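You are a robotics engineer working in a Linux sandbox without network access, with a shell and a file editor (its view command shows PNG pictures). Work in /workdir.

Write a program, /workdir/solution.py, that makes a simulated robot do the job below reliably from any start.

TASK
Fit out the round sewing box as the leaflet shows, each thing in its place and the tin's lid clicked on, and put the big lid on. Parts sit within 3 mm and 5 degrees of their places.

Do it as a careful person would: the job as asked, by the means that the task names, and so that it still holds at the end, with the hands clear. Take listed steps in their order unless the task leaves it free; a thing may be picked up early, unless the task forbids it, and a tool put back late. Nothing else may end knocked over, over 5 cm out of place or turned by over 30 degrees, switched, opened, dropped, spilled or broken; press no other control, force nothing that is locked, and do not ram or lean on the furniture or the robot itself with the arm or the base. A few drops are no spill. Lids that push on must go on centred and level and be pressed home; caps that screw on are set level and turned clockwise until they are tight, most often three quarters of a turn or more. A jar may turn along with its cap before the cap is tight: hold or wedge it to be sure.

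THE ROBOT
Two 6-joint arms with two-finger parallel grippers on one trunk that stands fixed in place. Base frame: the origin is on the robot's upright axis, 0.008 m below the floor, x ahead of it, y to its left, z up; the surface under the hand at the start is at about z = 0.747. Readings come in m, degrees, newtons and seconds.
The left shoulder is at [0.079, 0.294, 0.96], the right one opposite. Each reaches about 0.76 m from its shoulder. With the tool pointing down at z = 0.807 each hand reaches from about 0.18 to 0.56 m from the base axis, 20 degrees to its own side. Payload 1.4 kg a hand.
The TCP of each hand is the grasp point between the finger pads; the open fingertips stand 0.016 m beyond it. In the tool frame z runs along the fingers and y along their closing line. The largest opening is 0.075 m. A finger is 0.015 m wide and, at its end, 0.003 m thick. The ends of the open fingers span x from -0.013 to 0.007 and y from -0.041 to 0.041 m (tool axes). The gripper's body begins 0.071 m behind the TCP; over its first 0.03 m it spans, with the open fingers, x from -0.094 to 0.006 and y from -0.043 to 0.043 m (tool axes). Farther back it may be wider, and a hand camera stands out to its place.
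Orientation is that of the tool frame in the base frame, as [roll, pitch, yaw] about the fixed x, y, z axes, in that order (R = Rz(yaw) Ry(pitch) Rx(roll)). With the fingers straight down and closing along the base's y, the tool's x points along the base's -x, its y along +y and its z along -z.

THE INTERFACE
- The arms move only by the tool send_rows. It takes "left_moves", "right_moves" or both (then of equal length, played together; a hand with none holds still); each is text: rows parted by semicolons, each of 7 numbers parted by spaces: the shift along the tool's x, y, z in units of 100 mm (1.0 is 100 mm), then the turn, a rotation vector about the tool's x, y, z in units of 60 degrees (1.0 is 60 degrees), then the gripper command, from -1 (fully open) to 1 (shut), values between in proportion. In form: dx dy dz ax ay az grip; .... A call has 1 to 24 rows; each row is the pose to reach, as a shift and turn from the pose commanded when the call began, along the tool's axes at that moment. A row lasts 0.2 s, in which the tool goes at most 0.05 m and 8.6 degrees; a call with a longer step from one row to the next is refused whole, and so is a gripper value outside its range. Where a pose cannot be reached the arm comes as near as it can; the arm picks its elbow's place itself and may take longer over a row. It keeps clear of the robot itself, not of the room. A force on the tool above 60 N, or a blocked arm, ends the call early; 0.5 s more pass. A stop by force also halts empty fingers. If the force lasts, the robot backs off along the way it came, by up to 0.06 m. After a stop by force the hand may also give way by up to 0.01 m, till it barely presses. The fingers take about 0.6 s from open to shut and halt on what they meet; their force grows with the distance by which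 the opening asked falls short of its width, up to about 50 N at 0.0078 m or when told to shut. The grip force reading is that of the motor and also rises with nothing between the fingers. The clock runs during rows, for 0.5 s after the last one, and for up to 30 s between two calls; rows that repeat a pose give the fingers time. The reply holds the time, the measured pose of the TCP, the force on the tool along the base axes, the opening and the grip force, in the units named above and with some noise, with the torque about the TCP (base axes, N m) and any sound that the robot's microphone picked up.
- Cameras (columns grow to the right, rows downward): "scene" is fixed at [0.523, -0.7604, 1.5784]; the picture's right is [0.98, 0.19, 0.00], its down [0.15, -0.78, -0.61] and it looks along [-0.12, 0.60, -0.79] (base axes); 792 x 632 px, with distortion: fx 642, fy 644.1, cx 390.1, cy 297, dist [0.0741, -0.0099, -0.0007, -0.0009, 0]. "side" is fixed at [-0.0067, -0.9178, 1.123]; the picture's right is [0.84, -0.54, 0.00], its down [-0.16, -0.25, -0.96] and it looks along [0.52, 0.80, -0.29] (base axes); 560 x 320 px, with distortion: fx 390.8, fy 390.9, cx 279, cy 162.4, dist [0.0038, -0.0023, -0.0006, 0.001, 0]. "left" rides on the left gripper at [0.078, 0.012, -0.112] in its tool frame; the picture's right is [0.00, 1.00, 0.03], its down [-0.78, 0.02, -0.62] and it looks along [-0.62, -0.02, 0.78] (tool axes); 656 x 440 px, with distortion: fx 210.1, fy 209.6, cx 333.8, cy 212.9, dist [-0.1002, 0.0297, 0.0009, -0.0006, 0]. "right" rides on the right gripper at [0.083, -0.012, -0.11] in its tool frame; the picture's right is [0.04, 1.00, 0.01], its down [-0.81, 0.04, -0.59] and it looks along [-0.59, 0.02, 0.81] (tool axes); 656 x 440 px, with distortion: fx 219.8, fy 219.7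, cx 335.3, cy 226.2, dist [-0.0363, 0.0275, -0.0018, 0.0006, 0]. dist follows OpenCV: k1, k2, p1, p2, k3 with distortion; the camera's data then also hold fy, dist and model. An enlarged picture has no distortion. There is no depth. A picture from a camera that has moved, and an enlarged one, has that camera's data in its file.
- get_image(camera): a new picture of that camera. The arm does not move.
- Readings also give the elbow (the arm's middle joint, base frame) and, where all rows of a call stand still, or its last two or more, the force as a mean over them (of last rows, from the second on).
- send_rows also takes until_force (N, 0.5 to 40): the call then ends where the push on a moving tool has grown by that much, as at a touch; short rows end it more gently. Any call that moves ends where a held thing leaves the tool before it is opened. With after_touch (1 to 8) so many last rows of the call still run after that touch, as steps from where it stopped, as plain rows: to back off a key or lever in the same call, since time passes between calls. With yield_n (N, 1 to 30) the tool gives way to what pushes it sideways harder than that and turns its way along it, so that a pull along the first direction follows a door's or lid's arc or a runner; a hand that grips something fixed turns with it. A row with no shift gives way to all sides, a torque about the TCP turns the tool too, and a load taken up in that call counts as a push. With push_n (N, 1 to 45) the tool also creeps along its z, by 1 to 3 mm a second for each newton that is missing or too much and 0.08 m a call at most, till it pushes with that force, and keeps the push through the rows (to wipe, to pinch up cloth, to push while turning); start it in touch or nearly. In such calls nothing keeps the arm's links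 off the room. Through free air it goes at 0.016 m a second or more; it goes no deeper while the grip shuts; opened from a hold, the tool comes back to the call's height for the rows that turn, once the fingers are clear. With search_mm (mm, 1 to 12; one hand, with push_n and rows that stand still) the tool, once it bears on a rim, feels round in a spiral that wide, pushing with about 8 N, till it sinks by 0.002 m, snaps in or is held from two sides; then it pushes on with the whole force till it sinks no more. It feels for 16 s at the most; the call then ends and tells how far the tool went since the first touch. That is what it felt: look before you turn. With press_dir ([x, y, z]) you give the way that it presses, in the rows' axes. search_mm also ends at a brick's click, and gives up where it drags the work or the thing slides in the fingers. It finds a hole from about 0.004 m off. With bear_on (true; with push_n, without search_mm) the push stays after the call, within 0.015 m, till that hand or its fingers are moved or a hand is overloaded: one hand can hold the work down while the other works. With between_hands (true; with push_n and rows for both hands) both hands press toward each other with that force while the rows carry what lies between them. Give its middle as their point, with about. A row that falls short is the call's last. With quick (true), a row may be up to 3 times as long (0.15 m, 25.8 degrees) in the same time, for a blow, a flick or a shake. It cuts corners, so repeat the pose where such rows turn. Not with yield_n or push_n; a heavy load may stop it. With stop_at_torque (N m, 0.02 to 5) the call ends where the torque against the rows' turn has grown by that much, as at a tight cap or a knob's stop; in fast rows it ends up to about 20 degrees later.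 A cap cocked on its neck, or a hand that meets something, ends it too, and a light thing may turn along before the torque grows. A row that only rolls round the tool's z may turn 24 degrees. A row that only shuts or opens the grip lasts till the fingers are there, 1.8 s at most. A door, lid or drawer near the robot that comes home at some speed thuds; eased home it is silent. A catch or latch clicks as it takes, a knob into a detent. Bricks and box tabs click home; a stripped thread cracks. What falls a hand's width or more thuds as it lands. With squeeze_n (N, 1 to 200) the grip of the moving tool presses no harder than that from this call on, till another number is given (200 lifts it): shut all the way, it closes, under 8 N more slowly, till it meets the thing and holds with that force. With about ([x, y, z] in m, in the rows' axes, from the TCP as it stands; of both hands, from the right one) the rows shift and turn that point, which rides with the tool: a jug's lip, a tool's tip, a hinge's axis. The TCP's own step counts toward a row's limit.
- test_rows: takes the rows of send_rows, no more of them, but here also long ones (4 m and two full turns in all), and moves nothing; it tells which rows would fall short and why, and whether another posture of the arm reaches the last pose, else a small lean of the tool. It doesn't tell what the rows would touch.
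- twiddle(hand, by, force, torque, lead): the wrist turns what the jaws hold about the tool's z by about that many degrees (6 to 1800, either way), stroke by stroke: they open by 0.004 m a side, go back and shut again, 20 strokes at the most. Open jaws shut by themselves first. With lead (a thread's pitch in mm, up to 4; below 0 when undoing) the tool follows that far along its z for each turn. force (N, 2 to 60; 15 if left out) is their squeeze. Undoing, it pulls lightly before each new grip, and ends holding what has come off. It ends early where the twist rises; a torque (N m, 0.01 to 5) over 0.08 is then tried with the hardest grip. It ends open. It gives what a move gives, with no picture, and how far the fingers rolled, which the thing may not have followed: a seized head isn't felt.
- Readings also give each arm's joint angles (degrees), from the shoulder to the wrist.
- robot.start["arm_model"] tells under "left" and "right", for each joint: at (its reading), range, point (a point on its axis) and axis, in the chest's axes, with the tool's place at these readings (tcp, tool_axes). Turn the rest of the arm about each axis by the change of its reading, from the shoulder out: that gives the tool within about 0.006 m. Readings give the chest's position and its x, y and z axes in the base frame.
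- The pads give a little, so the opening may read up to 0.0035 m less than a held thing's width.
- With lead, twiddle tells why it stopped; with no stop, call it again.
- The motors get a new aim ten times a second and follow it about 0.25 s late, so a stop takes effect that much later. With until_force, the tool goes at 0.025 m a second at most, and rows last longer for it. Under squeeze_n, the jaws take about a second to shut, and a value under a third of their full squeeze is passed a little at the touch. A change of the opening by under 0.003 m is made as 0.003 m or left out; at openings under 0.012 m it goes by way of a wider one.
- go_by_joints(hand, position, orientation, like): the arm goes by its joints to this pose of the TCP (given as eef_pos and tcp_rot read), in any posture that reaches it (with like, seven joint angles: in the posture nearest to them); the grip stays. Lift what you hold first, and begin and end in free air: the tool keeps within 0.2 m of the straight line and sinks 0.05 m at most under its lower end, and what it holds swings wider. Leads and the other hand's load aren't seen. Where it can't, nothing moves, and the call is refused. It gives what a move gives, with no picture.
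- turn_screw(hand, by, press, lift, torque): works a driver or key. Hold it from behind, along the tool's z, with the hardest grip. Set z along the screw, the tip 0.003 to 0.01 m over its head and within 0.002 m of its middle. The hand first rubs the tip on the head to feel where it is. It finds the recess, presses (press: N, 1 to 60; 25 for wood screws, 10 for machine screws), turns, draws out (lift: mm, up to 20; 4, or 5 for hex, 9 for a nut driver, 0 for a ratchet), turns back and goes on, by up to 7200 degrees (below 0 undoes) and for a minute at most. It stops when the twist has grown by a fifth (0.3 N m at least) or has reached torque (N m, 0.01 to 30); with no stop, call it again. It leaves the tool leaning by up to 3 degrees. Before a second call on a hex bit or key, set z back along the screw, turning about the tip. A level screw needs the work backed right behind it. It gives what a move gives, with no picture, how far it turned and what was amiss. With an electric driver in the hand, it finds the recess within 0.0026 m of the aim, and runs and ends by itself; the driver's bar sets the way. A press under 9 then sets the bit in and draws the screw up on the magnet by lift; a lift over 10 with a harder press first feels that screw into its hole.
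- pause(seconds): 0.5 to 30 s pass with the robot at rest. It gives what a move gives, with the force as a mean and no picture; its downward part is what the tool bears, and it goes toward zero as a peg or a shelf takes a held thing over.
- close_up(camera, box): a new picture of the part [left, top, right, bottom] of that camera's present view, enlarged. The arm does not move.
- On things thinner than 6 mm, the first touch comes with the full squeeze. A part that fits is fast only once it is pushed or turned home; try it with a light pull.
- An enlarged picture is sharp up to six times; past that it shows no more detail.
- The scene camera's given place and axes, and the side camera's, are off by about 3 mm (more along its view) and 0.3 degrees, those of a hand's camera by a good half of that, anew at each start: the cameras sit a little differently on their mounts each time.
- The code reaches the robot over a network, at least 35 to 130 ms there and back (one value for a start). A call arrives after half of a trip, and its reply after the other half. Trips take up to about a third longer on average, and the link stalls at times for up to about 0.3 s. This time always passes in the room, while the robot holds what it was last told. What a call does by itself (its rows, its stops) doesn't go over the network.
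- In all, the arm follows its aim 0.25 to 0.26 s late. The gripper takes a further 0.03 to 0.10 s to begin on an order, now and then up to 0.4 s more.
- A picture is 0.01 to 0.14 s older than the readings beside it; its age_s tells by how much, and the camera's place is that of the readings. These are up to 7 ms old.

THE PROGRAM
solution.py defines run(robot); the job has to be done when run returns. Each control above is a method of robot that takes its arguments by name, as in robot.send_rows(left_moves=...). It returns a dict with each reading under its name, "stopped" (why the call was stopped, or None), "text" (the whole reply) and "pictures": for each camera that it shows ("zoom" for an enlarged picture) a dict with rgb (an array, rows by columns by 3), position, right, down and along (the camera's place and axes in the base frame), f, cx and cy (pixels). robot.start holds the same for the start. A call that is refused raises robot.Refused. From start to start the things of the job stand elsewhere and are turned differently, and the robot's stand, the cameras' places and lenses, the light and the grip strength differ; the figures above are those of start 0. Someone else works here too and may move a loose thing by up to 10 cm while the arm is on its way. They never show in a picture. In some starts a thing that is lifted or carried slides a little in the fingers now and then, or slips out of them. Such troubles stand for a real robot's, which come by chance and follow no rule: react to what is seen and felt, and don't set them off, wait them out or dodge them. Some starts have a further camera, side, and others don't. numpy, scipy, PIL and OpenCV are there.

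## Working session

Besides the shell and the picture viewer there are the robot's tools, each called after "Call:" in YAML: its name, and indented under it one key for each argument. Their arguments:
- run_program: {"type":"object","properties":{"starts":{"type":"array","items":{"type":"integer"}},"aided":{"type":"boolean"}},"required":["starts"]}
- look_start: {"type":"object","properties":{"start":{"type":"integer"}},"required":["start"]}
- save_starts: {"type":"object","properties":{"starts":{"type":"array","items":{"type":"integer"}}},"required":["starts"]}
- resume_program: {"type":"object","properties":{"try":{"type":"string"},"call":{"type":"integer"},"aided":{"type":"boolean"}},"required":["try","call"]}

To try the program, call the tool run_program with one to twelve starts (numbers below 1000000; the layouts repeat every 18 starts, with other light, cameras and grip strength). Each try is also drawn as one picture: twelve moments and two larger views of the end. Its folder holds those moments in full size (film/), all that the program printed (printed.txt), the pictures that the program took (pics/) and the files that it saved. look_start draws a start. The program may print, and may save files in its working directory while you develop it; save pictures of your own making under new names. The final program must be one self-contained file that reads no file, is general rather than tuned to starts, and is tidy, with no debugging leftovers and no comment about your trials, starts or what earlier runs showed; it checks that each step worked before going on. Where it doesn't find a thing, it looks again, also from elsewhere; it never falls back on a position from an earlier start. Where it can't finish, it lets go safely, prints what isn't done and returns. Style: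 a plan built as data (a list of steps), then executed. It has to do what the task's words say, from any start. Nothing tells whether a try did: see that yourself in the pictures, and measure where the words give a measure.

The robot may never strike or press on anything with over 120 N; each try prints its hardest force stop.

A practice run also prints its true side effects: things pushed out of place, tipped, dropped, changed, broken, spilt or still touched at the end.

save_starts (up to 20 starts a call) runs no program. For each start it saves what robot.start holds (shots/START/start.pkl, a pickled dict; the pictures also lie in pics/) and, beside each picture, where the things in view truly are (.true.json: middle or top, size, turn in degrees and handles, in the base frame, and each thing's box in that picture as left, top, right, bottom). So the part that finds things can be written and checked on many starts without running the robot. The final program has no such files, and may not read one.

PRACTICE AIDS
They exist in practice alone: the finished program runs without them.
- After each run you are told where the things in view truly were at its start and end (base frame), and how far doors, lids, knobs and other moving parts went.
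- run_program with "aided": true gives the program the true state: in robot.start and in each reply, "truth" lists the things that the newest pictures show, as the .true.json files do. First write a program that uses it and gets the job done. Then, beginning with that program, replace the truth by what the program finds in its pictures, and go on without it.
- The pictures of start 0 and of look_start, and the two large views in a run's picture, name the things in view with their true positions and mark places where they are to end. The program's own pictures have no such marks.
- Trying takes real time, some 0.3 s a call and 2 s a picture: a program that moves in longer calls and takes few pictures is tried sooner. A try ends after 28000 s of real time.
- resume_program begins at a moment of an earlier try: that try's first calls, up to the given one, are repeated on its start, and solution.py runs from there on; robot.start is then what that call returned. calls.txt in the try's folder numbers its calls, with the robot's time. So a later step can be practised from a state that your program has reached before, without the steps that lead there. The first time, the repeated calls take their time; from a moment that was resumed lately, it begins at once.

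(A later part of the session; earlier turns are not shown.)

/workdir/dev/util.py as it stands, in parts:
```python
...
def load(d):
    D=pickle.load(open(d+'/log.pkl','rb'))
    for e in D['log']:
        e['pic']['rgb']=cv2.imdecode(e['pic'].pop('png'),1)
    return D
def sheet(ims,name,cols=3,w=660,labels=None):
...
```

```bash
cd /workdir && cat src/b_vision.py
```

```text
# ---------------------------------------------------------------- outlines
# An outline is a table with a row for each sample of an edge: its place (3), the edge's
# direction (3), the way to its lighter side (3, zero where either may be) and a weight.

def samples(places, directions, lighter, weight):
    columns = np.broadcast_arrays(np.asarray(places) * MM, directions, np.asarray(lighter, float))
    return np.c_[np.hstack(columns), np.full(len(places), float(weight))]


def circle(radius, z, count, at=(0, 0), lighter=0, half=0, weight=1):
    """A level circle; lighter is 1 for outside and -1 for inside, half 1 for the near and -1 for the far half."""
    out = heading(np.arange(count) * 2 * np.pi / count)
    rows = samples(out * radius + [*at, z], np.cross(UP, out), out * lighter, weight)
    return lambda eye: rows[half * (out * (eye - rows[:, :3])).sum(1) >= 0]


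def line(start, end, count, lighter=(0, 0, 0), weight=1):
    way = np.subtract(end, start).astype(float)
    rows = samples(start + np.outer((np.arange(count) + 0.5) / count, way), unit(way), lighter, weight)
    return lambda eye: rows


def flanks(low, high, count, at=(0, 0), weight=1):
    """The two sides of a cone between two (radius, z) pairs, as seen from the eye."""
    radius, z = (low + np.outer((np.arange(count) + 0.5) / count, np.subtract(high, low))).T
    slope = (high[0] - low[0]) / (high[1] - low[1])

    def seen_from(eye):
        away = eye / MM - [*at, low[1]]
        cosine = (low[0] + slope * away[2]) / max(norm(away[:2]), 1e-6)
        if abs(cosine) > 0.9:
            return np.empty((0, 10))
        outs = heading(np.arctan2(away[1], away[0]) + np.array([-1, 1]) * np.arccos(cosine))
        return np.vstack([samples(np.outer(radius, out) + np.outer(z, UP) + [*at, 0],
                                  unit(out * slope + UP), (0, 0, 0), weight) for out in outs])
    return seen_from


def dome(radius, foot, top, count):
    """The horizon of half an ellipsoid."""
    size, middle = np.array([radius, radius, top - foot]), UP * foot
    ring = heading(np.arange(count) * 2 * np.pi / count)

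    def seen_from(eye):
        away = (eye / MM - middle) / size
        axis, near = unit(away), 1 / max(norm(away), 1.01)
        side = unit(np.cross(UP, axis))
        out = ring @ [side, np.cross(axis, side), axis]
        places = axis * near + out * np.sqrt(1 - near ** 2)
        return samples(places * size + middle, unit(np.cross(axis, out) * size), (0, 0, 0), 1)[places[:, 2] > 0]
    return seen_from


@dataclass(eq=False)
class Shape:
    radius: float
    height: float
    solids: list
    edges: list = field(default_factory=list)
    patches: list = field(default_factory=list)


@dataclass(eq=False)
class Body:
    shape: Shape
    frame: np.ndarray

    def distance(self, points):
        local = apply(inverse(self.frame), points)
        return np.min([solid.distance(local) for solid in self.shape.solids], 0)

    def hides(self, points, eye, margin):
        back = inverse(self.frame)
        points, eye = apply(back, points), apply(back, eye)
        return np.any([solid.hides(points, eye, margin) for solid in self.shape.solids], 0)

    def outline(self, eye, others=(), curves=None):
        """The edges (or other curves) that can be seen from the eye, in the frame that the body stands in."""
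        local_eye = apply(inverse(self.frame), eye)
        rows = np.vstack([curve(local_eye) for curve in curves or self.shape.edges])
        axes = self.frame[:3, :3].T
        rows = np.c_[apply(self.frame, rows[:, :3]), rows[:, 3:6] @ axes, rows[:, 6:9] @ axes, rows[:, 9]]
        rows = rows[~self.hides(rows[:, :3], eye, -0.15 * MM)]
        for other in others:
            rows = rows[~other.hides(rows[:, :3], eye, 0.5 * MM)]
        return rows


# ---------------------------------------------------------------- pictures

class View:
    """A picture with its camera."""

    BINS = 16

    def __init__(self, picture, correction=np.eye(4)):
        self.rgb = np.asarray(picture["rgb"])
        self.size = np.array(self.rgb.shape[1::-1])
        self.focal = np.array([picture["f"], picture.get("fy", picture["f"])])
        self.centre = np.array([picture["cx"], picture["cy"]])
        self.lens = np.array(picture.get("dist", np.zeros(5)))
        axes = np.array([picture[key] for key in ("right", "down", "along")]).T
        self.frame = correction @ pose(picture["position"], turn(turn_of(axes)))
        self.tones = np.log(cv2.GaussianBlur(self.rgb.astype(np.float32), (0, 0), 0.8) + 12)
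        self.maps = None

    @property
    def eye(self):
        return self.frame[:3, 3]

    def project(self, points):
        local = (points - self.eye) @ self.frame[:3, :3]
        x, y = np.moveaxis(local[..., :2] / np.maximum(local[..., 2:], 1e-3), -1, 0).clip(-4, 4)
        k1, k2, p1, p2, k3 = self.lens
        r = np.minimum(x * x + y * y, 4.5)
        gain = 1 + r * (k1 + r * (k2 + r * k3))
        bent = [x * gain + 2 * p1 * x * y + p2 * (r + 2 * x * x), y * gain + p1 * (r + 2 * y * y) + 2 * p2 * x * y]
        return np.stack(bent, -1) * self.focal + self.centre

    def holds(self, pixels, margin=2):
        return np.all((pixels >= margin) & (pixels <= self.size - 1 - margin), -1)

    def scale(self, point):
        """Pixels for a metre at that point."""
        return self.focal[0] / max((point - self.eye) @ self.frame[:3, 2], 0.03)

    def read(self, image, pixels):
        flat = pixels.reshape(-1, 2).astype(np.float32)
        grid = np.resize(flat, (len(flat) // 1024 + 1, 1024, 2))
        values = cv2.remap(image, grid, None, cv2.INTER_LINEAR, borderMode=cv2.BORDER_REPLICATE)
        return values.reshape(-1, *image.shape[2:])[:len(flat)].reshape(pixels.shape[:-1] + image.shape[2:])

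    def trace(self, rows):
        """Pixels of an outline, their normals (toward the lighter side) and whether that side is known."""
        places = rows[..., :3]
        pixels = self.project(places)
        normals = unit(self.project(places + 1e-4 * rows[..., 3:6]) - pixels)[..., ::-1] * [1, -1]
        side = (normals * (self.project(places + 1e-4 * rows[..., 6:9]) - pixels)).sum(-1)
        return pixels, np.where(side[..., None] < 0, -normals, normals), side != 0

    def edge_maps(self):
        """How much each pixel looks like an edge: for each direction with a lighter side, then without."""
        if self.maps is None:
            smooth = cv2.GaussianBlur(self.tones, (0, 0), 0.8)
            gx, gy = (cv2.Sobel(smooth, cv2.CV_32F, 1 - k, k) / 8 for k in (0, 1))
            maps = np.empty((self.BINS * 3 // 2, *gx.shape[:2]), np.float32)
            for k, (c, s, _) in enumerate(heading(np.arange(self.BINS // 2) * 2 * np.pi / self.BINS).astype("f")):
                across, along = c * gx + s * gy, c * gy - s * gx
                either = saturate(np.maximum(contrast(across) - contrast(along), 0))
                rising = across.sum(-1) > 0
                maps[k], maps[k + self.BINS // 2], maps[k + self.BINS] = either * rising, either * ~rising, either
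            self.maps = maps
        return self.maps

    def spread_maps(self, reach):
        """The edge maps, forgiving by that many pixels, and the factor that they are shrunk by."""
        shrink = max(1, int(reach / 1.5))
        kernel = np.ones((2 * int(reach * 0.6) + 1,) * 2, np.uint8)
        small = [cv2.dilate(m, kernel)[::shrink, ::shrink] for m in self.edge_maps()]
        return np.array([cv2.GaussianBlur(m, (0, 0), 0.6 * reach / shrink) for m in small]), shrink

    def support(self, spread, pixels, normals, sided):
        maps, shrink = spread
        bins = np.rint(np.arctan2(normals[..., 1], normals[..., 0]) * self.BINS / 2 / np.pi).astype(int)
        bins = np.where(sided, bins % self.BINS, self.BINS + bins % (self.BINS // 2))
        cells = np.rint(pixels / shrink).astype(int).clip(0, np.array(maps.shape[:0:-1]) - 1)
        return np.where(self.holds(pixels), maps[bins, cells[..., 1], cells[..., 0]], 0.25)


def contrast(slopes):
    """The size of a change of tone, in which a change of hue counts more than one of light."""
    light = slopes.mean(-1)
    return np.sqrt(light ** 2 + 3 * ((slopes - light[..., None]) ** 2).sum(-1))


def saturate(strength):
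    return strength ** 2 / (strength ** 2 + 0.02 ** 2)


# ---------------------------------------------------------------- fitting shapes to pictures

@dataclass
class Fit:
    frame: np.ndarray
    score: float
    seen: float
    doubt: np.ndarray


def leeway(shift, height=None, lean=0.0, spin=0.0):
    """How far a guess may be off, as twists: sideways and up in mm, lean and spin in degrees."""
    return np.diag(np.r_[np.array([shift, shift, shift if height is None else height]) * MM,
                         np.array([lean, lean, spin]) * DEG])


def pixel_rates(view, places, pivot, twists):
    moves = twists[:, None, :3] + np.cross(twists[:, None, 3:], places - pivot)
    return (view.project(places + 1e-3 * moves) - view.project(places)) * 1e3


def search(view, body, others, twists, pivot):
    """The amounts of the twists that best lay the body's outline on the picture's edges."""
    random = np.random.default_rng(0)
    amounts = np.zeros(len(twists))
    trials = random.normal(size=(2500, len(twists))) * 1.2
    reach = None
    while reach is None or reach > 1.3:
        rows = Body(body.shape, twisted(body.frame, amounts @ twists, pivot)).outline(view.eye, others)
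        rows = rows[view.holds(view.project(rows[:, :3]))]
        if len(rows) < 8:
            break
        rows = rows[random.permutation(len(rows))[:260]]
        pixels, normals, sided = view.trace(rows)
        rates = pixel_rates(view, rows[:, :3], pivot, twists)
        across = (rates * normals).sum(-1)
        stiffness = across @ across.T / len(rows)
        reach = max(1.3, 0.22 * np.sqrt(np.trace(stiffness)) if reach is None else 0.55 * reach)
        spread = view.spread_maps(reach)
        jitter = np.linalg.cholesky(np.linalg.inv(stiffness / (0.7 * reach) ** 2 + 4 * np.eye(len(twists))))
        for _ in range(3):
            moved = pixels + np.tensordot(trials - amounts, rates, 1)
            worth = view.support(spread, moved, normals, sided) @ rows[:, 9] / rows[:, 9].sum()
            best = trials[np.argsort(0.003 * (trials ** 2).sum(1) - worth)[:40]]
            trials = np.vstack([best, best.repeat(14, 0) + random.normal(size=(560, len(twists))) @ jitter.T])
        amounts = best[0]
    return amounts


def edge_peaks(view, pixels, normals, sided, reach=7):
    """Offsets (pixels along the normals) and strengths of the edges near each sample."""
    steps = np.arange(-reach - 1, reach + 1.1, 0.5)
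    along = normals[:, None, None, ::-1] * [1, -1] * np.linspace(-2, 2, 3)[:, None]
    profile = view.read(view.tones, (pixels[:, None] + normals[:, None] * steps[:, None])[:, :, None] + along).mean(2)
    slopes = gaussian_filter1d(np.exp(profile), 1.2, 1, order=1) * 2 / np.exp(profile).mean(1, keepdims=True)
    strength = np.where(sided[:, None] & (slopes.sum(-1) < 0), 0, contrast(slopes))
    before, here, after = strength[:, :-2], strength[:, 1:-1], strength[:, 2:]
    peak = (here > before) & (here >= after)
    offsets = steps[1:-1] + peak * 0.25 * (after - before) / np.maximum(2 * here - before - after, 1e-9)
    return offsets, peak * saturate(here)


def fit(views, body, others, twists, pivot=None, searching=True):
    """Lay the body's outline on the pictures' edges, moving it by the twists."""
    pivot = body.frame[:3, 3] if pivot is None else pivot
    twists = twists[norm(twists) > 0]
    amounts = search(views[0], body, others, twists, pivot) if searching else np.zeros(len(twists))
    for blur in (2.0, 1.2, 0.8):
        placed = Body(body.shape, twisted(body.frame, amounts @ twists, pivot))
        parts = []
        for view in views:
            rows = placed.outline(view.eye, others)
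            rows = rows[view.holds(view.project(rows[:, :3]), 4)]
            pixels, normals, sided = view.trace(rows)
            across = (pixel_rates(view, rows[:, :3], pivot, twists) * normals).sum(-1).T
            parts.append((across, *edge_peaks(view, pixels, normals, sided), rows[:, 9]))
        across, offsets, strengths, weights = (np.concatenate(column) for column in zip(*parts))
        if len(weights) < 8:
            return Fit(body.frame, 0.0, 0.0, twists.T @ twists)
        step = np.zeros_like(amounts)
        for _ in range(8):
            pull = strengths * np.exp(-0.5 * ((offsets - (across @ step)[:, None]) / blur) ** 2)
            total = pull.sum(1)
            trust = weights * total / (total + 0.25)
            stiffness = across.T * trust @ across + np.eye(len(twists))
            step = np.linalg.solve(stiffness, across.T * trust @ ((pull * offsets).sum(1) / (total + 1e-9)) - amounts)
        amounts = amounts + step
    found = (strengths * np.exp(-0.5 * ((offsets - (across @ step)[:, None]) / 1.2) ** 2)).max(1)
    return Fit(twisted(body.frame, amounts @ twists, pivot), found @ weights / weights.sum(), weights.sum(),
               twists.T @ np.linalg.inv(stiffness) @ twists)
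```

```bash
cd /workdir && cat src/c_shapes.py src/d_chain.py
```

```text
# ---------------------------------------------------------------- the kit (millimetres)
# The box's frame has its origin under its middle, x toward the pegs and y to the left.

FLOOR, RIM = 6, 52
PEGS = [71 * heading(angle * DEG)[:2] for angle in (72, 45, 18, -18, -45, -72)]
STUBS = [79 * heading(angle * DEG)[:2] for angle in (104, 166)]
CUSHION_RING = 54 * heading(135 * DEG)[:2]
TIN_RING = 60 * heading(225 * DEG)[:2]
BOARD = np.array([[-135, -430], [185, 430]]) * MM
BOARD_THICKNESS = 12 * MM


def box_shape():
    solids = [Tube(109.5, 0, RIM, 106), Tube(109.5, 0, FLOOR)]
    edges = [circle(109.5, RIM, 100, lighter=-1), circle(106, RIM, 100, lighter=1), circle(109.5, 0, 50),
             flanks((109.5, 0), (109.5, RIM), 5), circle(106, FLOOR, 70, lighter=-1)]
    for at, inner in ((CUSHION_RING, 21.8), (TIN_RING, 24.8)):
        solids.append(Tube(inner + 3.8, FLOOR, 11.9, inner, at))
        edges += [circle(inner + 3.8, FLOOR, 36, at, 1, 1), circle(inner + 3.8, 12.7, 36, at, 1, -1),
                  circle(inner, FLOOR, 36, at, -1, -1), circle(inner, 11.8, 36, at, -1, 1)]
    for at, radius, top in [(at, 2.75, 25) for at in PEGS] + [(at, 5.2, 17) for at in STUBS]:
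        solids.append(Tube(radius, FLOOR, top, 0, at))
        edges += [flanks((radius, FLOOR), (radius, top), 4, at), circle(radius, FLOOR, 8, at, 1, 1),
                  circle(radius, top, 8, at, -1, 1)]
    for quarter, side in itertools.product(range(4), (1, -1)):
        axes = turn(UP * quarter * np.pi / 2) * [1, side, 1]
        solids.append(Hull(axes @ corner for corner in itertools.product((98, 106), (2.3, 7.45), (FLOOR, 40))))
        edges += [line(axes @ (98, y, FLOOR), axes @ (98, y, 38), 4) for y in (2.3, 7.45)]
        edges.append(line(axes @ (98, 7.45, 42), axes @ (105, 7.45, 42), 2))
    return Shape(110 * MM, RIM * MM, solids, edges)


def divider_shape(notch_foot, notch_top):
    web = (0, notch_foot) if notch_foot else (notch_top, 36)
    solids = [block(xs, (-2, 2), (0, 36)) for xs in ((-105, -2.4), (2.4, 105))] + [block((-3, 3), (-2, 2), web)]
    edges, patches = [], []
    for end, side in itertools.product((1, -1), repeat=2):
        edges += [line((6 * end, 2 * side, 36), (104 * end, 2 * side, 36), 16),
                  line((6 * end, 2 * side, 0), (102 * end, 2 * side, 0), 12),
                  line((105 * end, 2 * side, 3), (105 * end, 2 * side, 35), 8),
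                  line((2.4 * end, 2 * side, notch_foot + 3), (2.4 * end, 2 * side, notch_top - 3), 3),
                  line((105 * end, 0, 36), (105 * end, 1.5 * side, 36), 2)]
        patches += [line((8 * end, y * side, z), (100 * end, y * side, z), 5) for y, z in ((2, 27), (2, 17), (0.5, 36))]
    return Shape(105 * MM, 36 * MM, solids, edges, patches)


BOX = box_shape()
CREAM_DIVIDER = divider_shape(18, 36)
TEAL_DIVIDER = divider_shape(0, 18)
REEL = Shape(13 * MM, 36 * MM, [Tube(13, 0, 3), Tube(13, 33, 36), Tube(12.2, 0, 36)],
             [circle(13, 36, 48), circle(3.5, 36, 16, lighter=1), circle(13, 33.2, 20),
              circle(13, 0, 48), circle(3.5, 0, 16, lighter=1), flanks((12.2, 4), (12.2, 32), 10)],
             [circle(8.5, 36, 16), circle(8.5, 0, 16), circle(12.2, 24, 12)])
THIMBLE = Shape(9 * MM, 22 * MM, [Tube(9, 0, 2), Tube(7.6, 0, 17), Tube(5.8, 0, 21.6)],
                [circle(9.2, 2.2, 30, lighter=-1), circle(8.55, 2.7, 20, lighter=1), circle(9, 0, 12),
                 flanks((8.5, 3), (7.8, 17.5), 8), circle(5.95, 21.6, 30)],
                [circle(3, 21.6, 12)])
CUSHION = Shape(21 * MM, 36 * MM, [Tube(21, 0, 19.7), Tube(18.5, 0, 25), Tube(15.5, 0, 30), Tube(10, 0, 34.5)],
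                [circle(21, 0, 40), flanks((21, 0), (21, 19.7), 6), circle(21.1, 19.7, 48), circle(20.05, 20, 48),
                 dome(20.3, 20, 36.6, 50)],
                [circle(16, 30, 14), circle(6, 35, 6)])
TIN = Shape(24 * MM, 28 * MM, [Tube(24, 0, 19.7), Tube(22.25, 0, 27.8, 21.4), Tube(22, 0, 21.5)],
            [circle(24, 0, 48, lighter=1), flanks((24, 0), (24, 19.7), 8), circle(24, 19.7, 30),
             circle(22.25, 27.8, 48), circle(21.4, 21.6, 40, lighter=-1)],
            [circle(24, 6, 20), circle(24, 15, 20)])
TIN_LID = Shape(24.5 * MM, 11.2 * MM, [Tube(24.45, 0, 10), Tube(23.5, 0, 11.15)],
                [circle(24.45, 0, 48), flanks((24.45, 0), (24.45, 10), 3), circle(24.45, 10, 48),
                 circle(23.5, 11.15, 60)],
                [circle(15, 11.15, 12), circle(24.45, 5, 24)])
BIG_LID = Shape(114 * MM, 40 * MM, [Tube(113.5, 0, 16), Tube(9, 0, 24), Tube(12.8, 23.7, 38.2)],
                [circle(113.5, 0, 60), circle(113.5, 16, 100), circle(108.1, 16, 60, lighter=-1),
                 circle(106.85, 16, 60, lighter=1), flanks((13, 24), (13, 35), 5),
                 circle(12.8, 38.2, 20, lighter=-1, half=-1), circle(13, 23.7, 20, half=1)],
                [circle(97, 16, 24), circle(35, 16, 12)])

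LEAFLET_LEAN = turn([0, -60 * DEG, 0])
LEAFLET = Shape(260 * MM, 0.0, [block((0, 301), (-210, 210), (-3, 0))],
                [line((u, -210, 0), (u, 210, 0), 24) for u in (0, 301)]
                + [line((0, v, 0), (301, v, 0), 18) for v in (-210.5, 210.5)]
                + [circle(radius, 0, 32, at, lighter=1) for radius, at in
                   ((34.4, (46, -152)), (39, (50.4, -50.8)), (30.8, (217.6, 152)), (30.8, (217.6, 50.8)))])
LEAFLET_REELS = [(220, -138.4), (230.4, -149.6), (235.2, -164.8), (149.6, 160), (140, 148.4), (127.6, 143.2)]
LEAFLET_PAPER = [(245, -112), (150, 120), (110, 112)]

# A finger's sections from its tip up: z, from x, to x, thickness.
FINGER = [(16.5, -4, 5, 2.5), (12, -9, 7, 3), (-1, -18, 7, 5.2), (-11, -25, 7, 6.7),
          (-30, -46, 7, 14.5), (-42, -70, 7, 22), (-47, -94, 8, 27), (-60, -94, 8, 27)]


def gripper_shape(width):
    solids = [block((-94, 8), (-45, 45), (-100, -58))]
    for side, part in itertools.product((1, -1), (FINGER[:4], FINGER[3:6], FINGER[5:])):
        solids.append(Hull((x, side * (width / MM / 2 + y), z) for z, back, front, thickness in part
                           for x in (back, front) for y in (0, thickness)))
    return Shape(0.12, 0.0, solids)


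def finger_edges(width):
    lines = [((7, 2.8, 13), (7, 5.2, -1), 10, (0, 1, 0)), ((7, 6.3, -10), (7, 14.3, -30), 10, (0, 1, 0)),
             ((-8.9, 0, 10), (-30.1, 0, -20), 16, (0, -1, 0)), ((5, 0.4, 16.6), (5, 1.6, 16.6), 3, (0, 0, 1))]
    apart = np.array([0, width / MM / 2, 0])
    return Shape(0.12, 0.0, [block((-94, 8), (-45, 45), (-100, -58))],
                 [line((start + apart) * mirror, (end + apart) * mirror, count, mirror * lighter)
                  for start, end, count, lighter in lines for mirror in np.array([[1, 1, 1], [1, -1, 1]])])


# ---------------------------------------------------------------- the arms' kinematics and errors

JOINTS = [0, 1, 3, 4, 5, 6]


class Chain:
    """One arm's joints, as robot.start describes them."""

    def __init__(self, start, side):
        model = start["arm_model"][side]
        chest = pose(start["chest position"], np.array(start["chest axes"]).T)
        self.rest = np.radians(model["at"])[JOINTS]
        self.limits = np.radians(model["range"])[JOINTS].T
        self.points = apply(chest, np.array(model["point"])[JOINTS])
        self.axes = unit(np.array(model["axis"])[JOINTS] @ chest[:3, :3].T)
        self.tool = chest @ pose(model["tcp"], turn(turn_of(np.array(model["tool_axes"]).T)))
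        self.base = self.points[0]

    def forward(self, angles):
        """The tool's frame, its rates for each joint, and a point on each joint's axis."""
        frame, points, axes = np.eye(4), np.empty((6, 3)), np.empty((6, 3))
        for k, turned in enumerate(turn(self.axes * (angles - self.rest)[:, None])):
            points[k], axes[k] = apply(frame, self.points[k]), frame[:3, :3] @ self.axes[k]
            frame = frame @ pose(self.points[k] - turned @ self.points[k], turned)
        frame = frame @ self.tool
        return frame, np.vstack([np.cross(axes, frame[:3, 3] - points).T, axes.T]), points

    def solve(self, frame):
        """Joint angles that give the frame with the elbow up, or None."""
        angles = np.radians([0.0, 35, 85, 45, 90, 0])
        here, there = self.forward(angles)[0], frame[:3, 3] - 0.2 * frame[:3, 2] - self.base
        bearing = np.arctan2(there[1], there[0])
        angles[0] = bearing * self.axes[0, 2]
        angles[5] = wrap(yaw_of(frame) - yaw_of(here) - bearing) * np.sign(self.axes[5, 2])
        weights = np.array([1, 1, 1, 0.3, 0.3, 0.3])
        for _ in range(14):
            here, rates, _ = self.forward(angles)
            error, rates = twist_between(here, frame) * weights, rates * weights[:, None]
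            if norm(error) < 2e-4:
                return angles
            step = np.linalg.solve(rates.T @ rates + 1e-5 * np.eye(6), rates.T @ error)
            angles = np.clip(angles + step * min(1, 0.6 / np.abs(step).max()), *self.limits)
        return None

    def slack(self, frame):
        """Degrees that are left, at this frame, to a joint's limit or a too straight elbow."""
        angles = self.solve(frame)
        if angles is None:
            return -90.0
        return min(np.degrees(np.abs(self.limits - angles)).min() - 6, np.degrees(angles[2]) - 38)


class PoseError:
    """How far a hand truly lies from its reading: a Gaussian process over the arm's posture."""

    SMOOTH = np.diag(leeway(1.5, 1.5, 0.3, 0.3)) ** 2
    PLAY = np.diag(leeway(0.4, 0.4, 0.1, 0.15)) ** 2
    SPAN = np.radians([40, 22, 22, 35, 30, 80])
    MASSES = np.array([0.5, 1.0, 0.5, 0.45, 0.4, 0.6])

    def __init__(self, chain):
        self.chain, self.sightings, self.weights = chain, [], None

    def effects(self, angles):
        """What offsets of the joints, their sag and offsets of the base and tool do to the hand."""
        frame, rates, points = self.chain.forward(angles)
        masses = np.vstack([points[1:], apply(frame, [-0.044, 0, -0.09])])
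        loads = np.array([9.8 * self.MASSES[k:] @ np.cross(UP, masses[k:] - points[k]) @ rates[3:, k]
                          for k in range(6)])
        of_base = np.eye(6)
        of_base[:3, 3:] = np.cross(np.eye(3), frame[:3, 3] - self.chain.base).T
        return np.hstack([rates * np.radians([0.7, 0.7, 0.7, 2, 2, 3]),
                          rates[:, 3:] * np.radians([0, 0, 0, 1.5, 1.5, 1.5])[:, None],
                          rates * loads * np.radians([0, 0.05, 0.1, 0.4, 1.3, 0.5]),
                          of_base @ leeway(7, 5, 0.4, 0.4),
                          np.vstack([frame[:3, :3] * 2 * MM, np.zeros((3, 3))])])

    def likeness(self, angles, effects):
        known = np.array([sighting[0] for sighting in self.sightings])
        near = np.exp(-0.5 * (((angles - known) / self.SPAN) ** 2).sum(1))
        return effects @ np.vstack([sighting[1] for sighting in self.sightings]).T + np.kron(near, np.diag(self.SMOOTH))

    def learn(self, angles, error, doubt):
        others = [old for old in self.sightings if norm((old[0] - angles) / self.SPAN) > 0.12]
        self.sightings = others[-70:] + [(angles, self.effects(angles), error, doubt + np.diag(self.PLAY))]
        gram = np.vstack([self.likeness(*sighting[:2]) for sighting in self.sightings])
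        for k, sighting in enumerate(self.sightings):
            gram[6 * k:6 * k + 6, 6 * k:6 * k + 6] += sighting[3]
        self.weights = np.linalg.inv(gram)

    def predict(self, angles):
        """The error as a twist, and its covariance."""
        effects = self.effects(angles)
        doubt = effects @ effects.T + np.diag(self.SMOOTH + self.PLAY)
        if not self.sightings:
            return np.zeros(6), doubt
        likeness = self.likeness(angles, effects)
        gain = likeness @ self.weights
        return gain @ np.concatenate([sighting[2] for sighting in self.sightings]), doubt - gain @ likeness.T
```

```bash
cd /workdir && cat solution.py dev/util.py dev/g10.py; head -40 dev/bundle.py
```

```text
import numpy as np
from scipy.spatial.transform import Rotation as Rot
def rv(v): return Rot.from_rotvec(v).as_matrix()
def pose(R,p):
    T=np.eye(4);T[:3,:3]=R;T[:3,3]=p;return T
def read_pose(r,h): return pose(Rot.from_euler('xyz',r[h+'_tcp_rot'],degrees=True).as_matrix(),r[h+'_eef_pos'])
USED=[0,1,3,4,5,6]
class Chain:
    def __init__(s,start,h):
        m=start['arm_model'][h]
        A=np.array(start['chest axes']).T; c=np.array(start['chest position'])
        s.at=np.radians(m['at'])[USED]; s.lim=np.radians(m['range'])[USED]
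        s.pt=np.array(m['point'])[USED]@A.T+c
        ax=np.array(m['axis'])[USED]@A.T; s.ax=ax/np.linalg.norm(ax,axis=1)[:,None]
        U,_,V=np.linalg.svd(A@np.array(m['tool_axes']).T)
        s.T0=pose(U@V,A@m['tcp']+c)
    def fk(s,q,full=False):
        T=np.eye(4);P=[];Ax=[]
        for i in range(6):
            P.append(T[:3,:3]@s.pt[i]+T[:3,3]);Ax.append(T[:3,:3]@s.ax[i])
            R=rv(s.ax[i]*(q[i]-s.at[i]));T=T@pose(R,s.pt[i]-R@s.pt[i])
        T=T@s.T0
        if not full: return T
        P=np.array(P);Ax=np.array(Ax)
        return T,np.vstack([np.cross(Ax,T[:3,3]-P).T,Ax.T]),P,Ax
    def ik(s,T,q):
        q=q.copy()
        for _ in range(60):
            C,J,_,_=s.fk(q,True)
            e=np.r_[T[:3,3]-C[:3,3],0.3*Rot.from_matrix(T[:3,:3]@C[:3,:3].T).as_rotvec()]
            if np.linalg.norm(e)<1e-6: break
            J[3:]*=0.3
            d=np.linalg.solve(J.T@J+1e-5*np.eye(6),J.T@e)
            q=np.clip(q+d*min(1,0.4/abs(d).max()),s.lim[:,0],s.lim[:,1])
        return q,np.linalg.norm(e)
import pickle,cv2
def run(robot):
    S=robot.start;log=[]
    p=S['pictures']['side']
    for t in S['truth']:
        d=(np.array(t['centre'])-p['position'])@np.array([p['right'],p['down'],p['along']]).T
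        u=d[:2]/d[2]*p['f']+[p['cx'],p['cy']];s=26
        try:r=robot.close_up(camera='side',box=[int(v) for v in(u[0]-2*s,u[1]-s,u[0]+2*s,u[1]+s)])
        except robot.Refused: continue
        q=dict(r['pictures']['zoom']);q['png']=cv2.imencode('.png',q.pop('rgb'))[1]
        log.append(dict(tag=t['name'],pic=q,t=t))
    pickle.dump(dict(log=log),open('log.pkl','wb'))
import pickle,cv2,numpy as np,glob
def load(d):
    D=pickle.load(open(d+'/log.pkl','rb'))
    for e in D['log']:
        e['pic']['rgb']=cv2.imdecode(e['pic'].pop('png'),1)
    return D
def sheet(ims,name,cols=3,w=660,labels=None):
    out=[]
    h=int(w*0.72)
    for i,im in enumerate(ims):
        s=min(w/im.shape[1],h/im.shape[0])
        a=cv2.resize(im,None,fx=s,fy=s,interpolation=cv2.INTER_AREA if s<1 else cv2.INTER_CUBIC)[:h,:w]
        c=np.zeros((h,w,3),np.uint8);c[:a.shape[0],:a.shape[1]]=a
        if labels: cv2.putText(c,str(labels[i]),(4,14),0,0.5,(255,255,0),1)
        out.append(c)
    while len(out)%cols: out.append(np.zeros_like(out[0]))
    cv2.imwrite('/workdir/v/'+name+'.png',np.vstack([np.hstack(out[i:i+cols]) for i in range(0,len(out),cols)])[:,:,::-1])
def lib(*parts):
    import types,sys
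    m=types.ModuleType('lib');sys.modules['lib']=m
    fs=sorted(glob.glob('/workdir/src/*.py'))
    src=''.join(open(f).read() for f in fs if not parts or f.split('/')[-1][0] in parts)
    open('/tmp/lib_all.py','w').write(src)
    exec(compile(src,'/tmp/lib_all.py','exec'),m.__dict__)
    return m
def draw(view,rows,im=None,col=(0,255,0),s=1):
    im=cv2.resize(view.rgb,None,fx=s,fy=s,interpolation=cv2.INTER_CUBIC) if im is None else im
    for p in view.project(rows[:,:3]):
        if abs(p).max()<5000: cv2.circle(im,tuple(np.rint(((p+.5)*s-.5)*16).astype(int).tolist()),14,col,-1,cv2.LINE_AA,4)
    return im
RUNS=sorted(glob.glob('/workdir/runs/00[45]_start*'))
def truth(D,name):
    return [t for t in D['truth'] if t['name']==name]
from bundle import *
import collections,json
SH={'cream divider':CREAM_DIVIDER,'teal divider':TEAL_DIVIDER,'thimble':THIMBLE,'pincushion':CUSHION,'button tin':TIN,'button tin lid':TIN_LID,'sewing box lid':BIG_LID}
def tf(t): return upright([*t['centre'][:2],t['foot_top_z'][0]],(t['yaw']+90*t['name'].startswith('round'))*DEG)
def grey(rgb):
    x=np.log(rgb[::4,::4].reshape(-1,3)+6.0);x=x[(x.min(1)>3.6)&(x.max(1)<5.5)];c=x-x.mean(1,keepdims=True);g=np.zeros(3)
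    for _ in range(5): g=np.median(c[norm(c-g)<np.percentile(norm(c-g),50)],0)
    return g
if __name__=='__main__':
  C=collections.defaultdict(list);OB=collections.defaultdict(list)
  for d in RUNS:
    D=load(d);L=D['log'];T=tf(truth(D,'round sewing box')[0]);v=View(L[1]['pic']);f=fit([v],Body(BOX,T),[],leeway(8,8,.3,1));corr=T@inverse(f.frame)
    g={k:grey(p['rgb']) for k,p in D['start']['pictures'].items()}
    bodies={id(t):Body(SH.get(t['name'],REEL),tf(t)) for t in D['truth'] if t['name'] in SH or 'reel' in t['name']}
    tiles=[View(e['pic'],corr) for e in L if e['tag']=='tile']
    for t in D['truth']:
        if id(t) not in bodies: continue
        b=bodies[id(t)];v=min(tiles,key=lambda v:norm(v.project(b.frame[:3,3])-v.size/2));oth=[o for o in bodies.values() if o is not b]+[Body(BOX,T)]
        tw=leeway(2,.5,.1,.7*('div' in t['name']));f=fit([v],b,oth,tw);rows=Body(b.shape,f.frame).outline(v.eye,oth,b.shape.patches)
        if len(rows)<2: continue
        x=np.log(v.read(v.rgb,v.project(rows[:,:3]))+6.0);x=np.median(x-x.mean(1,keepdims=True),0)-g['scene'];C[t['name'],'s'].append([x[0]-x[1],x[2]-x[1],f.score])
        OB[t['name']].append(dict(view=v,T=f.frame,T0=b.frame,others=oth,tw=tw))
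    for v in tiles:v.maps=None
    for a in pickle.load(open('at.pkl','rb')):
        if a['d']!=d: continue
        t=a['truth'];b=Body(SH.get(t['name'],REEL),tf(t));v=View(a['pic'],a['corr']);oth=[Body(gripper_shape(.075),a['G'])]
        f=fit([v],b,oth,leeway(2,1,.3,.7*('div' in t['name'])));rows=Body(b.shape,f.frame).outline(v.eye,oth,b.shape.patches);rows=rows[v.holds(v.project(rows[:,:3]))]
        x=np.log(v.read(v.rgb,v.project(rows[:,:3]))+6.0);x=np.median(x-x.mean(1,keepdims=True),0)-g[a['h']];C[t['name'],'h'].append([x[0]-x[1],x[2]-x[1],f.score])
  for k,v in sorted(C.items()):
    v=np.array(v);sc=np.sort(v[:,2]);v=v[v[:,2]>.5];hue=np.degrees(np.arctan2(-v[:,1]*.866,v[:,0]-v[:,1]/2));hue=hue[0]+wrap(hue-hue[0],360);sat=np.hypot(v[:,1]*.866,v[:,0]-v[:,1]/2)
    print(k,'hue',np.percentile(hue,[0,50,100]).round(),'sat',np.percentile(sat,[0,50,100]).round(2),'score',sc[[0,1,2,len(sc)//2]].round(2))
  def divider(P):
    globals().update(P)
    E=[line((-L,y,z),(L,y,z),36) for y in(-W,W) for z in(0,H)]+[line((x,y,3),(x,y,H),8) for y in(-W,W) for x in(-L,L)]+[line((x,-W,H),(x,W,H),3) for x in(-L,L)]
    return Shape(.105,.036,[block((-L,L),(-W,W),(0,H))],E)
  def lid(P):
    globals().update(P)
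    return Shape(.115,.04,[Tube(R,0,H),Tube(13,22,38)],[circle(R,0,60),circle(R,H,100),circle(ro,H,60,lighter=-1),circle(ri,H,60,lighter=1)])
  for k in('cream divider','teal divider'): bundle(divider,dict(L=105,W=2,H=36),OB[k],['L','W','H'],6)
  bundle(lid,dict(R=113.5,H=16,ro=108.1,ri=106.85),OB['sewing box lid'],['R','H','ro','ri'],6)
from util import *
m=lib('a','b','c','d');globals().update({k:v for k,v in m.__dict__.items() if k[0]!='_'})
cv2.setNumThreads(1)
def rpose(r,h): return pose(r[h+'_eef_pos'],Rotation.from_euler('xyz',r[h+'_tcp_rot'],degrees=True).as_matrix())
FING=[(16,-8,4,2.5),(0,-19,6,6),(-14,-31,6,10),(-40,-68,7,27),(-60,-94,7,27)]
def gripper(w):
    s=[block((-94,8),(-45,45),(-100,-58))]
    for side in(-1,1):
        for part in(FING[:3],FING[2:]):
            s.append(Hull((x,side*(w/MM/2+y),z) for z,a,b,t in part for x in(a-1.5,b+1.5) for y in(-1.5,t+1.5)))
    return Shape(.1,.1,s)
def bundle(build,P,obs,free,iters=3):
    P=dict(P)
    for it in range(iters):
        sh=build(P);n=len(free);H=np.eye(n)*0.5;g=np.zeros(n)
        pert=[build({**P,k:P[k]+1e-4}) for k in free]
        sc=[]
        for o in obs:
            v=o['view'];f=fit([v],Body(sh,o['T']),o['others'],o['tw'],o.get('pivot'),searching=False);o['T']=f.frame;o['score']=f.score;sc.append(f.score)
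            if f.score<0.4: continue
            eye=apply(inverse(f.frame),v.eye)
            rows=np.vstack([e(eye) for e in sh.edges]);R=f.frame[:3,:3].T
            try: dP=np.array([(np.vstack([e(eye) for e in s.edges])[:,:3]-rows[:,:3])@R for s in pert])
            except ValueError: continue
            rows=np.c_[apply(f.frame,rows[:,:3]),rows[:,3:6]@R,rows[:,6:9]@R,rows[:,9]]
            ok=~Body(sh,f.frame).hides(rows[:,:3],v.eye,-.15*MM)&v.holds(v.project(rows[:,:3]),4)
            for b in o['others']: ok&=~b.hides(rows[:,:3],v.eye,.5*MM)
            rows=rows[ok];dP=dP[:,ok]
            px,nr,sd=v.trace(rows)
            tw=o['tw'][norm(o['tw'])>0]
            A=(pixel_rates(v,rows[:,:3],o.get('pivot',f.frame[:3,3]),tw)*nr).sum(-1).T
            B=((v.project(rows[:,:3]+dP)-px)*nr).sum(-1).T*1e4
            off,st=edge_peaks(v,px,nr,sd);blur=[3,2,1.5,1.0][min(it,3)]
            pull=st*np.exp(-.5*(off/blur)**2);tot=pull.sum(1);w=tot/(tot+.25);r=(pull*off).sum(1)/(tot+1e-9)
            K=np.linalg.inv(A.T*w@A+np.eye(len(tw)));C=B.T*w@A
            H+=B.T*w@B-C@K@C.T;g+=B.T*w@r-C@K@(A.T*w@r-(np.linalg.pinv(tw.T)@twist_between(o['T0'],f.frame) if 'T0' in o else 0))
            o['upd']=(K,C,A.T*w@r-np.linalg.pinv(tw.T)@twist_between(o['T0'],f.frame),tw)
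        d=np.linalg.solve(H,g)
        for o in obs:
            if 'upd' in o:
```

View /workdir/start0/pics/000_scene.png

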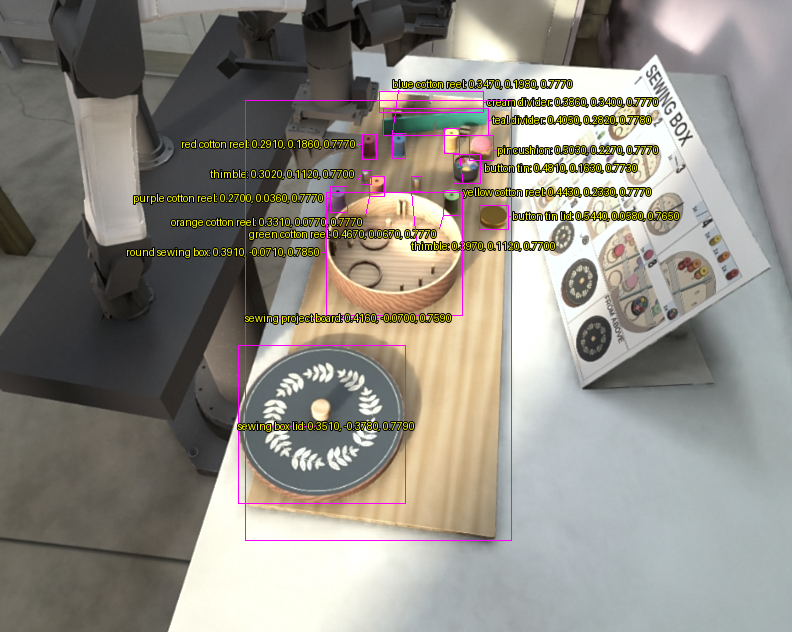

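```bash
cd /workdir && ls v shots/0 shots/0/pics && python -c "
import json
for t in json.load(open('shots/0/pics/000_scene.true.json')): print(t)
" | cut -c1-420; cd dev; export OMP_NUM_THREADS=1; python -c "
from util import *
import pickle
ims=[];lab=[]
for s in range(18):
    S=pickle.load(open(f'/workdir/shots/{s}/start.pkl','rb'));ims.append(S['pictures']['scene']['rgb']);lab.append(s)
sheet(ims[1:13],'all',4,500,lab[1:13])
"
```

```text
shots/0:
pics
start.pkl

shots/0/pics:
000_left.json
000_left.png
000_left.true.json
000_right.json
000_right.png
000_right.true.json
000_scene.json
000_scene.png
000_scene.true.json
000_side.json
000_side.png
000_side.true.json

v:
a.png
b.png
m0.png
m1.png
m2.png
time_s
things
```

View /workdir/v/all.png

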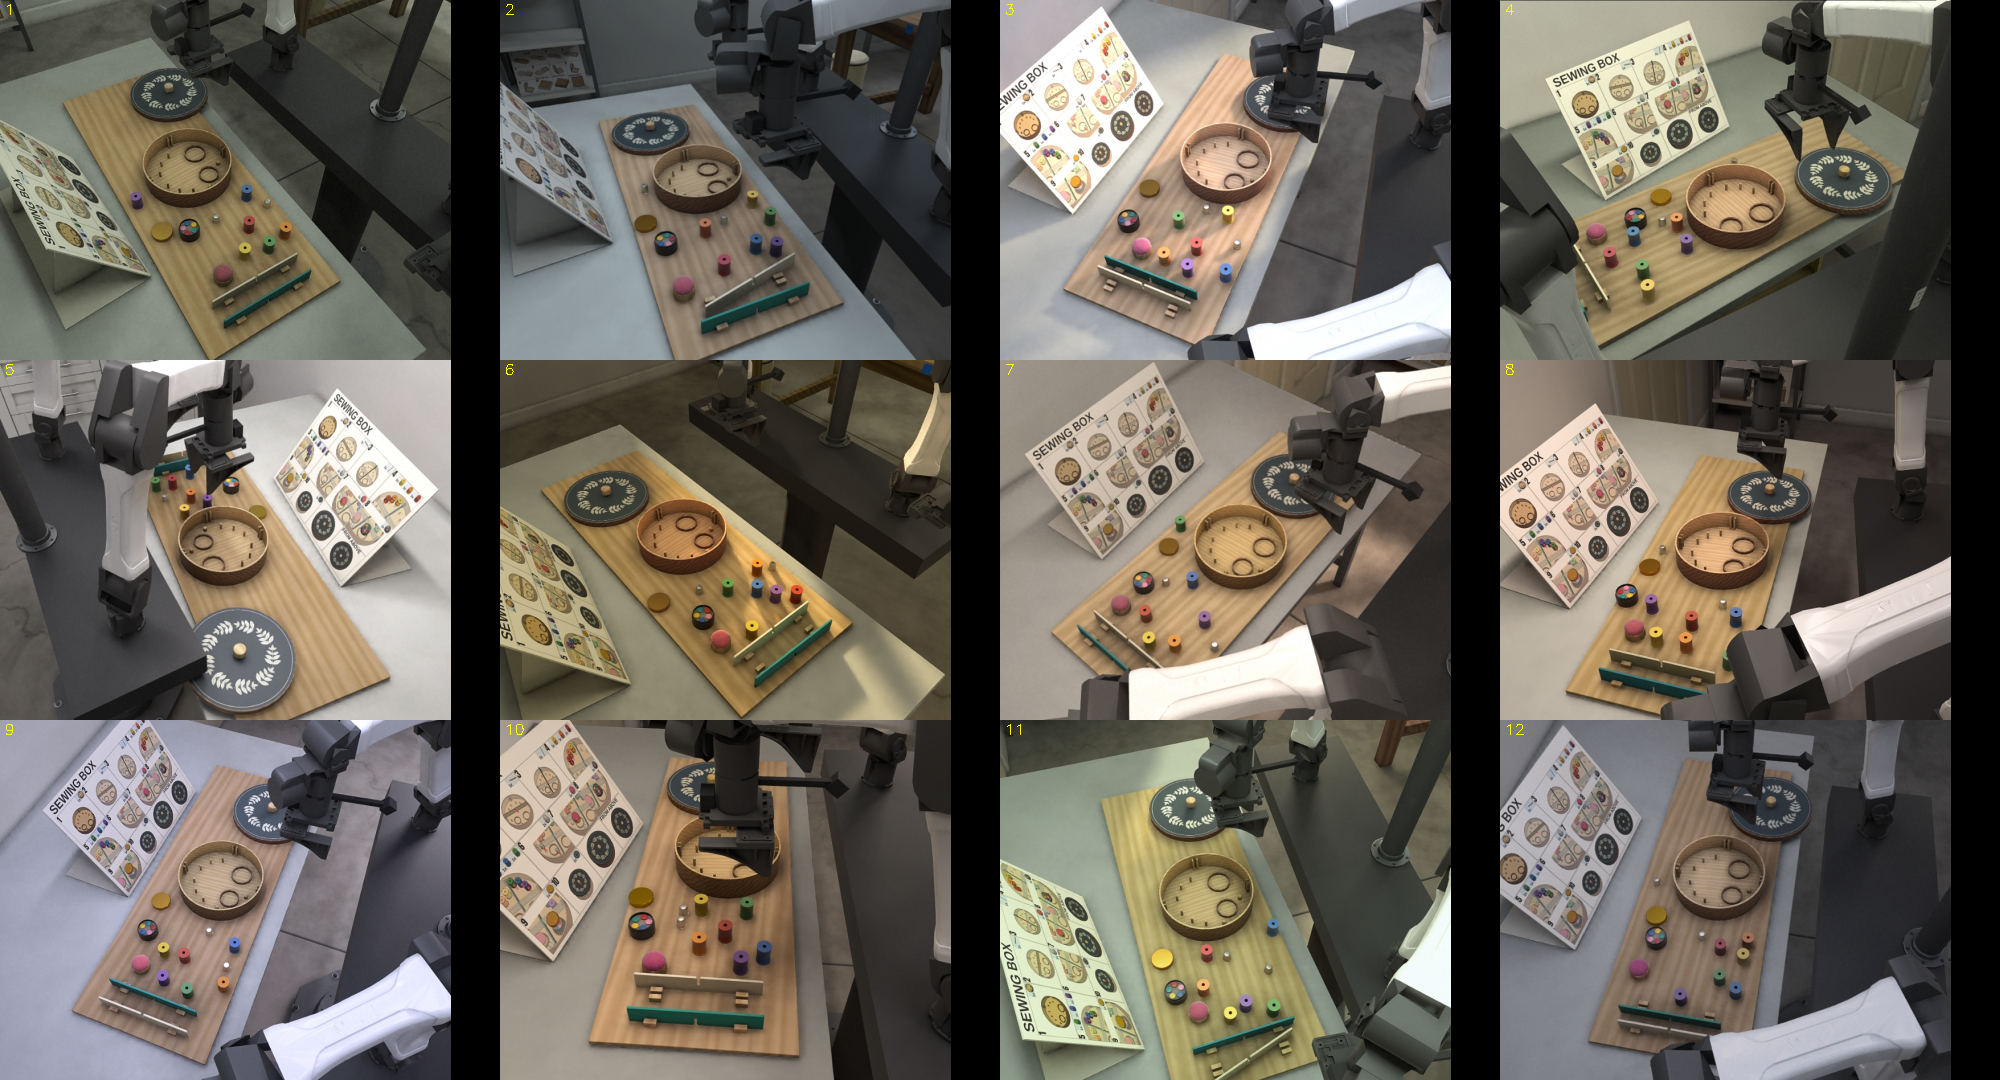

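```bash
cd /workdir && python -c "
import json
for t in json.load(open('shots/0/pics/000_scene.true.json'))['things']: print(t)
" | cut -c1-330; cat runs/005_start2/calls.txt | head -20 | cut -c1-250; ls runs/005_start2
```

```text
{'name': 'cream divider', 'centre': [0.386, 0.34, 0.777], 'size': [0.21, 0.004, 0.036], 'yaw': -176.0, 'tilt': 0, 'foot_top_z': [0.759, 0.795], 'box': [379, 91, 483, 112]}
{'name': 'teal divider', 'centre': [0.405, 0.282, 0.778], 'size': [0.21, 0.004, 0.036], 'yaw': -160.0, 'tilt': 0, 'foot_top_z': [0.76, 0.796], 'box': [383, 108, 488, 135]}
{'name': 'red cotton reel', 'centre': [0.291, 0.186, 0.777], 'size': [0.026, 0.025, 0.036], 'yaw': -157.0, 'tilt': 0, 'foot_top_z': [0.759, 0.795], 'box': [362, 134, 376, 159]}
{'name': 'orange cotton reel', 'centre': [0.331, 0.077, 0.777], 'size': [0.026, 0.025, 0.036], 'yaw': 163.0, 'tilt': 0, 'foot_top_z': [0.759, 0.795], 'box': [369, 176, 384, 196]}
{'name': 'yellow cotton reel', 'centre': [0.443, 0.233, 0.777], 'size': [0.026, 0.025, 0.036], 'yaw': 156.0, 'tilt': 0, 'foot_top_z': [0.759, 0.795], 'box': [444, 128, 459, 153]}
{'name': 'purple cotton reel', 'centre': [0.27, 0.036, 0.777], 'size': [0.026, 0.025, 0.036], 'yaw': -100.0, 'tilt': 0, 'foot_top_z': [0.759, 0.795], 'box': [330, 186, 347, 212]}
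{'name': 'blue cotton reel', 'centre': [0.347, 0.198, 0.777], 'size': [0.026, 0.025, 0.036], 'yaw': 4.0, 'tilt': 0, 'foot_top_z': [0.759, 0.795], 'box': [392, 133, 405, 158]}
{'name': 'green cotton reel', 'centre': [0.467, 0.067, 0.777], 'size': [0.026, 0.025, 0.036], 'yaw': -111.0, 'tilt': 0, 'foot_top_z': [0.759, 0.795], 'box': [443, 190, 459, 215]}
{'name': 'thimble', 'centre': [0.302, 0.112, 0.77], 'size': [0.018, 0.017, 0.022], 'yaw': 111.0, 'tilt': 0, 'foot_top_z': [0.759, 0.781], 'box': [361, 170, 371, 184]}
{'name': 'thimble', 'centre': [0.397, 0.112, 0.77], 'size': [0.018, 0.017, 0.022], 'yaw': -28.0, 'tilt': 0, 'foot_top_z': [0.759, 0.781], 'box': [411, 176, 421, 191]}
{'name': 'pincushion', 'centre': [0.503, 0.227, 0.777], 'size': [0.042, 0.042, 0.036], 'yaw': -107.0, 'tilt': 0, 'foot_top_z': [0.759, 0.795], 'box': [469, 135, 493, 160]}
{'name': 'button tin', 'centre': [0.481, 0.163, 0.773], 'size': [0.048, 0.048, 0.028], 'yaw': 133.0, 'tilt': 0, 'foot_top_z': [0.759, 0.787], 'box': [453, 154, 480, 183]}
{'name': 'sewing box lid', 'centre': [0.351, -0.378, 0.779], 'size': [0.229, 0.229, 0.04], 'yaw': 50.0, 'tilt': 0, 'foot_top_z': [0.759, 0.799], 'box': [238, 345, 405, 503]}
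{'name': 'button tin lid', 'centre': [0.544, 0.058, 0.765], 'size': [0.05, 0.05, 0.011], 'yaw': 1.0, 'tilt': 0, 'foot_top_z': [0.759, 0.77], 'box': [479, 205, 508, 229]}
{'name': 'round sewing box', 'centre': [0.391, -0.071, 0.785], 'size': [0.22, 0.22, 0.052], 'yaw': -86.0, 'tilt': 0, 'foot_top_z': [0.759, 0.811], 'box': [326, 192, 462, 315]}
{'name': 'sewing project board', 'centre': [0.416, -0.07, 0.759], 'size': [0.86, 0.32, 0.024], 'yaw': -86.0, 'tilt': 0, 'foot_top_z': [0.747, 0.771], 'box': [245, 100, 511, 540]}
1 2.6 s send_rows
2 4.7 s send_rows
3 7.7 s send_rows
4 9.8 s send_rows
5 9.8 s get_image
6 9.9 s get_image
7 10.0 s close_up
8 10.0 s get_image
9 10.1 s close_up
10 10.1 s close_up
11 10.2 s close_up
12 10.3 s close_up
13 10.3 s close_up
14 12.5 s send_rows
15 14.9 s send_rows
16 17.4 s send_rows
17 17.5 s get_image
18 17.5 s close_up
19 19.3 s send_rows
20 19.4 s get_image
calls.txt
film
film.png
log.pkl
pics
printed.txt
solution.py
```

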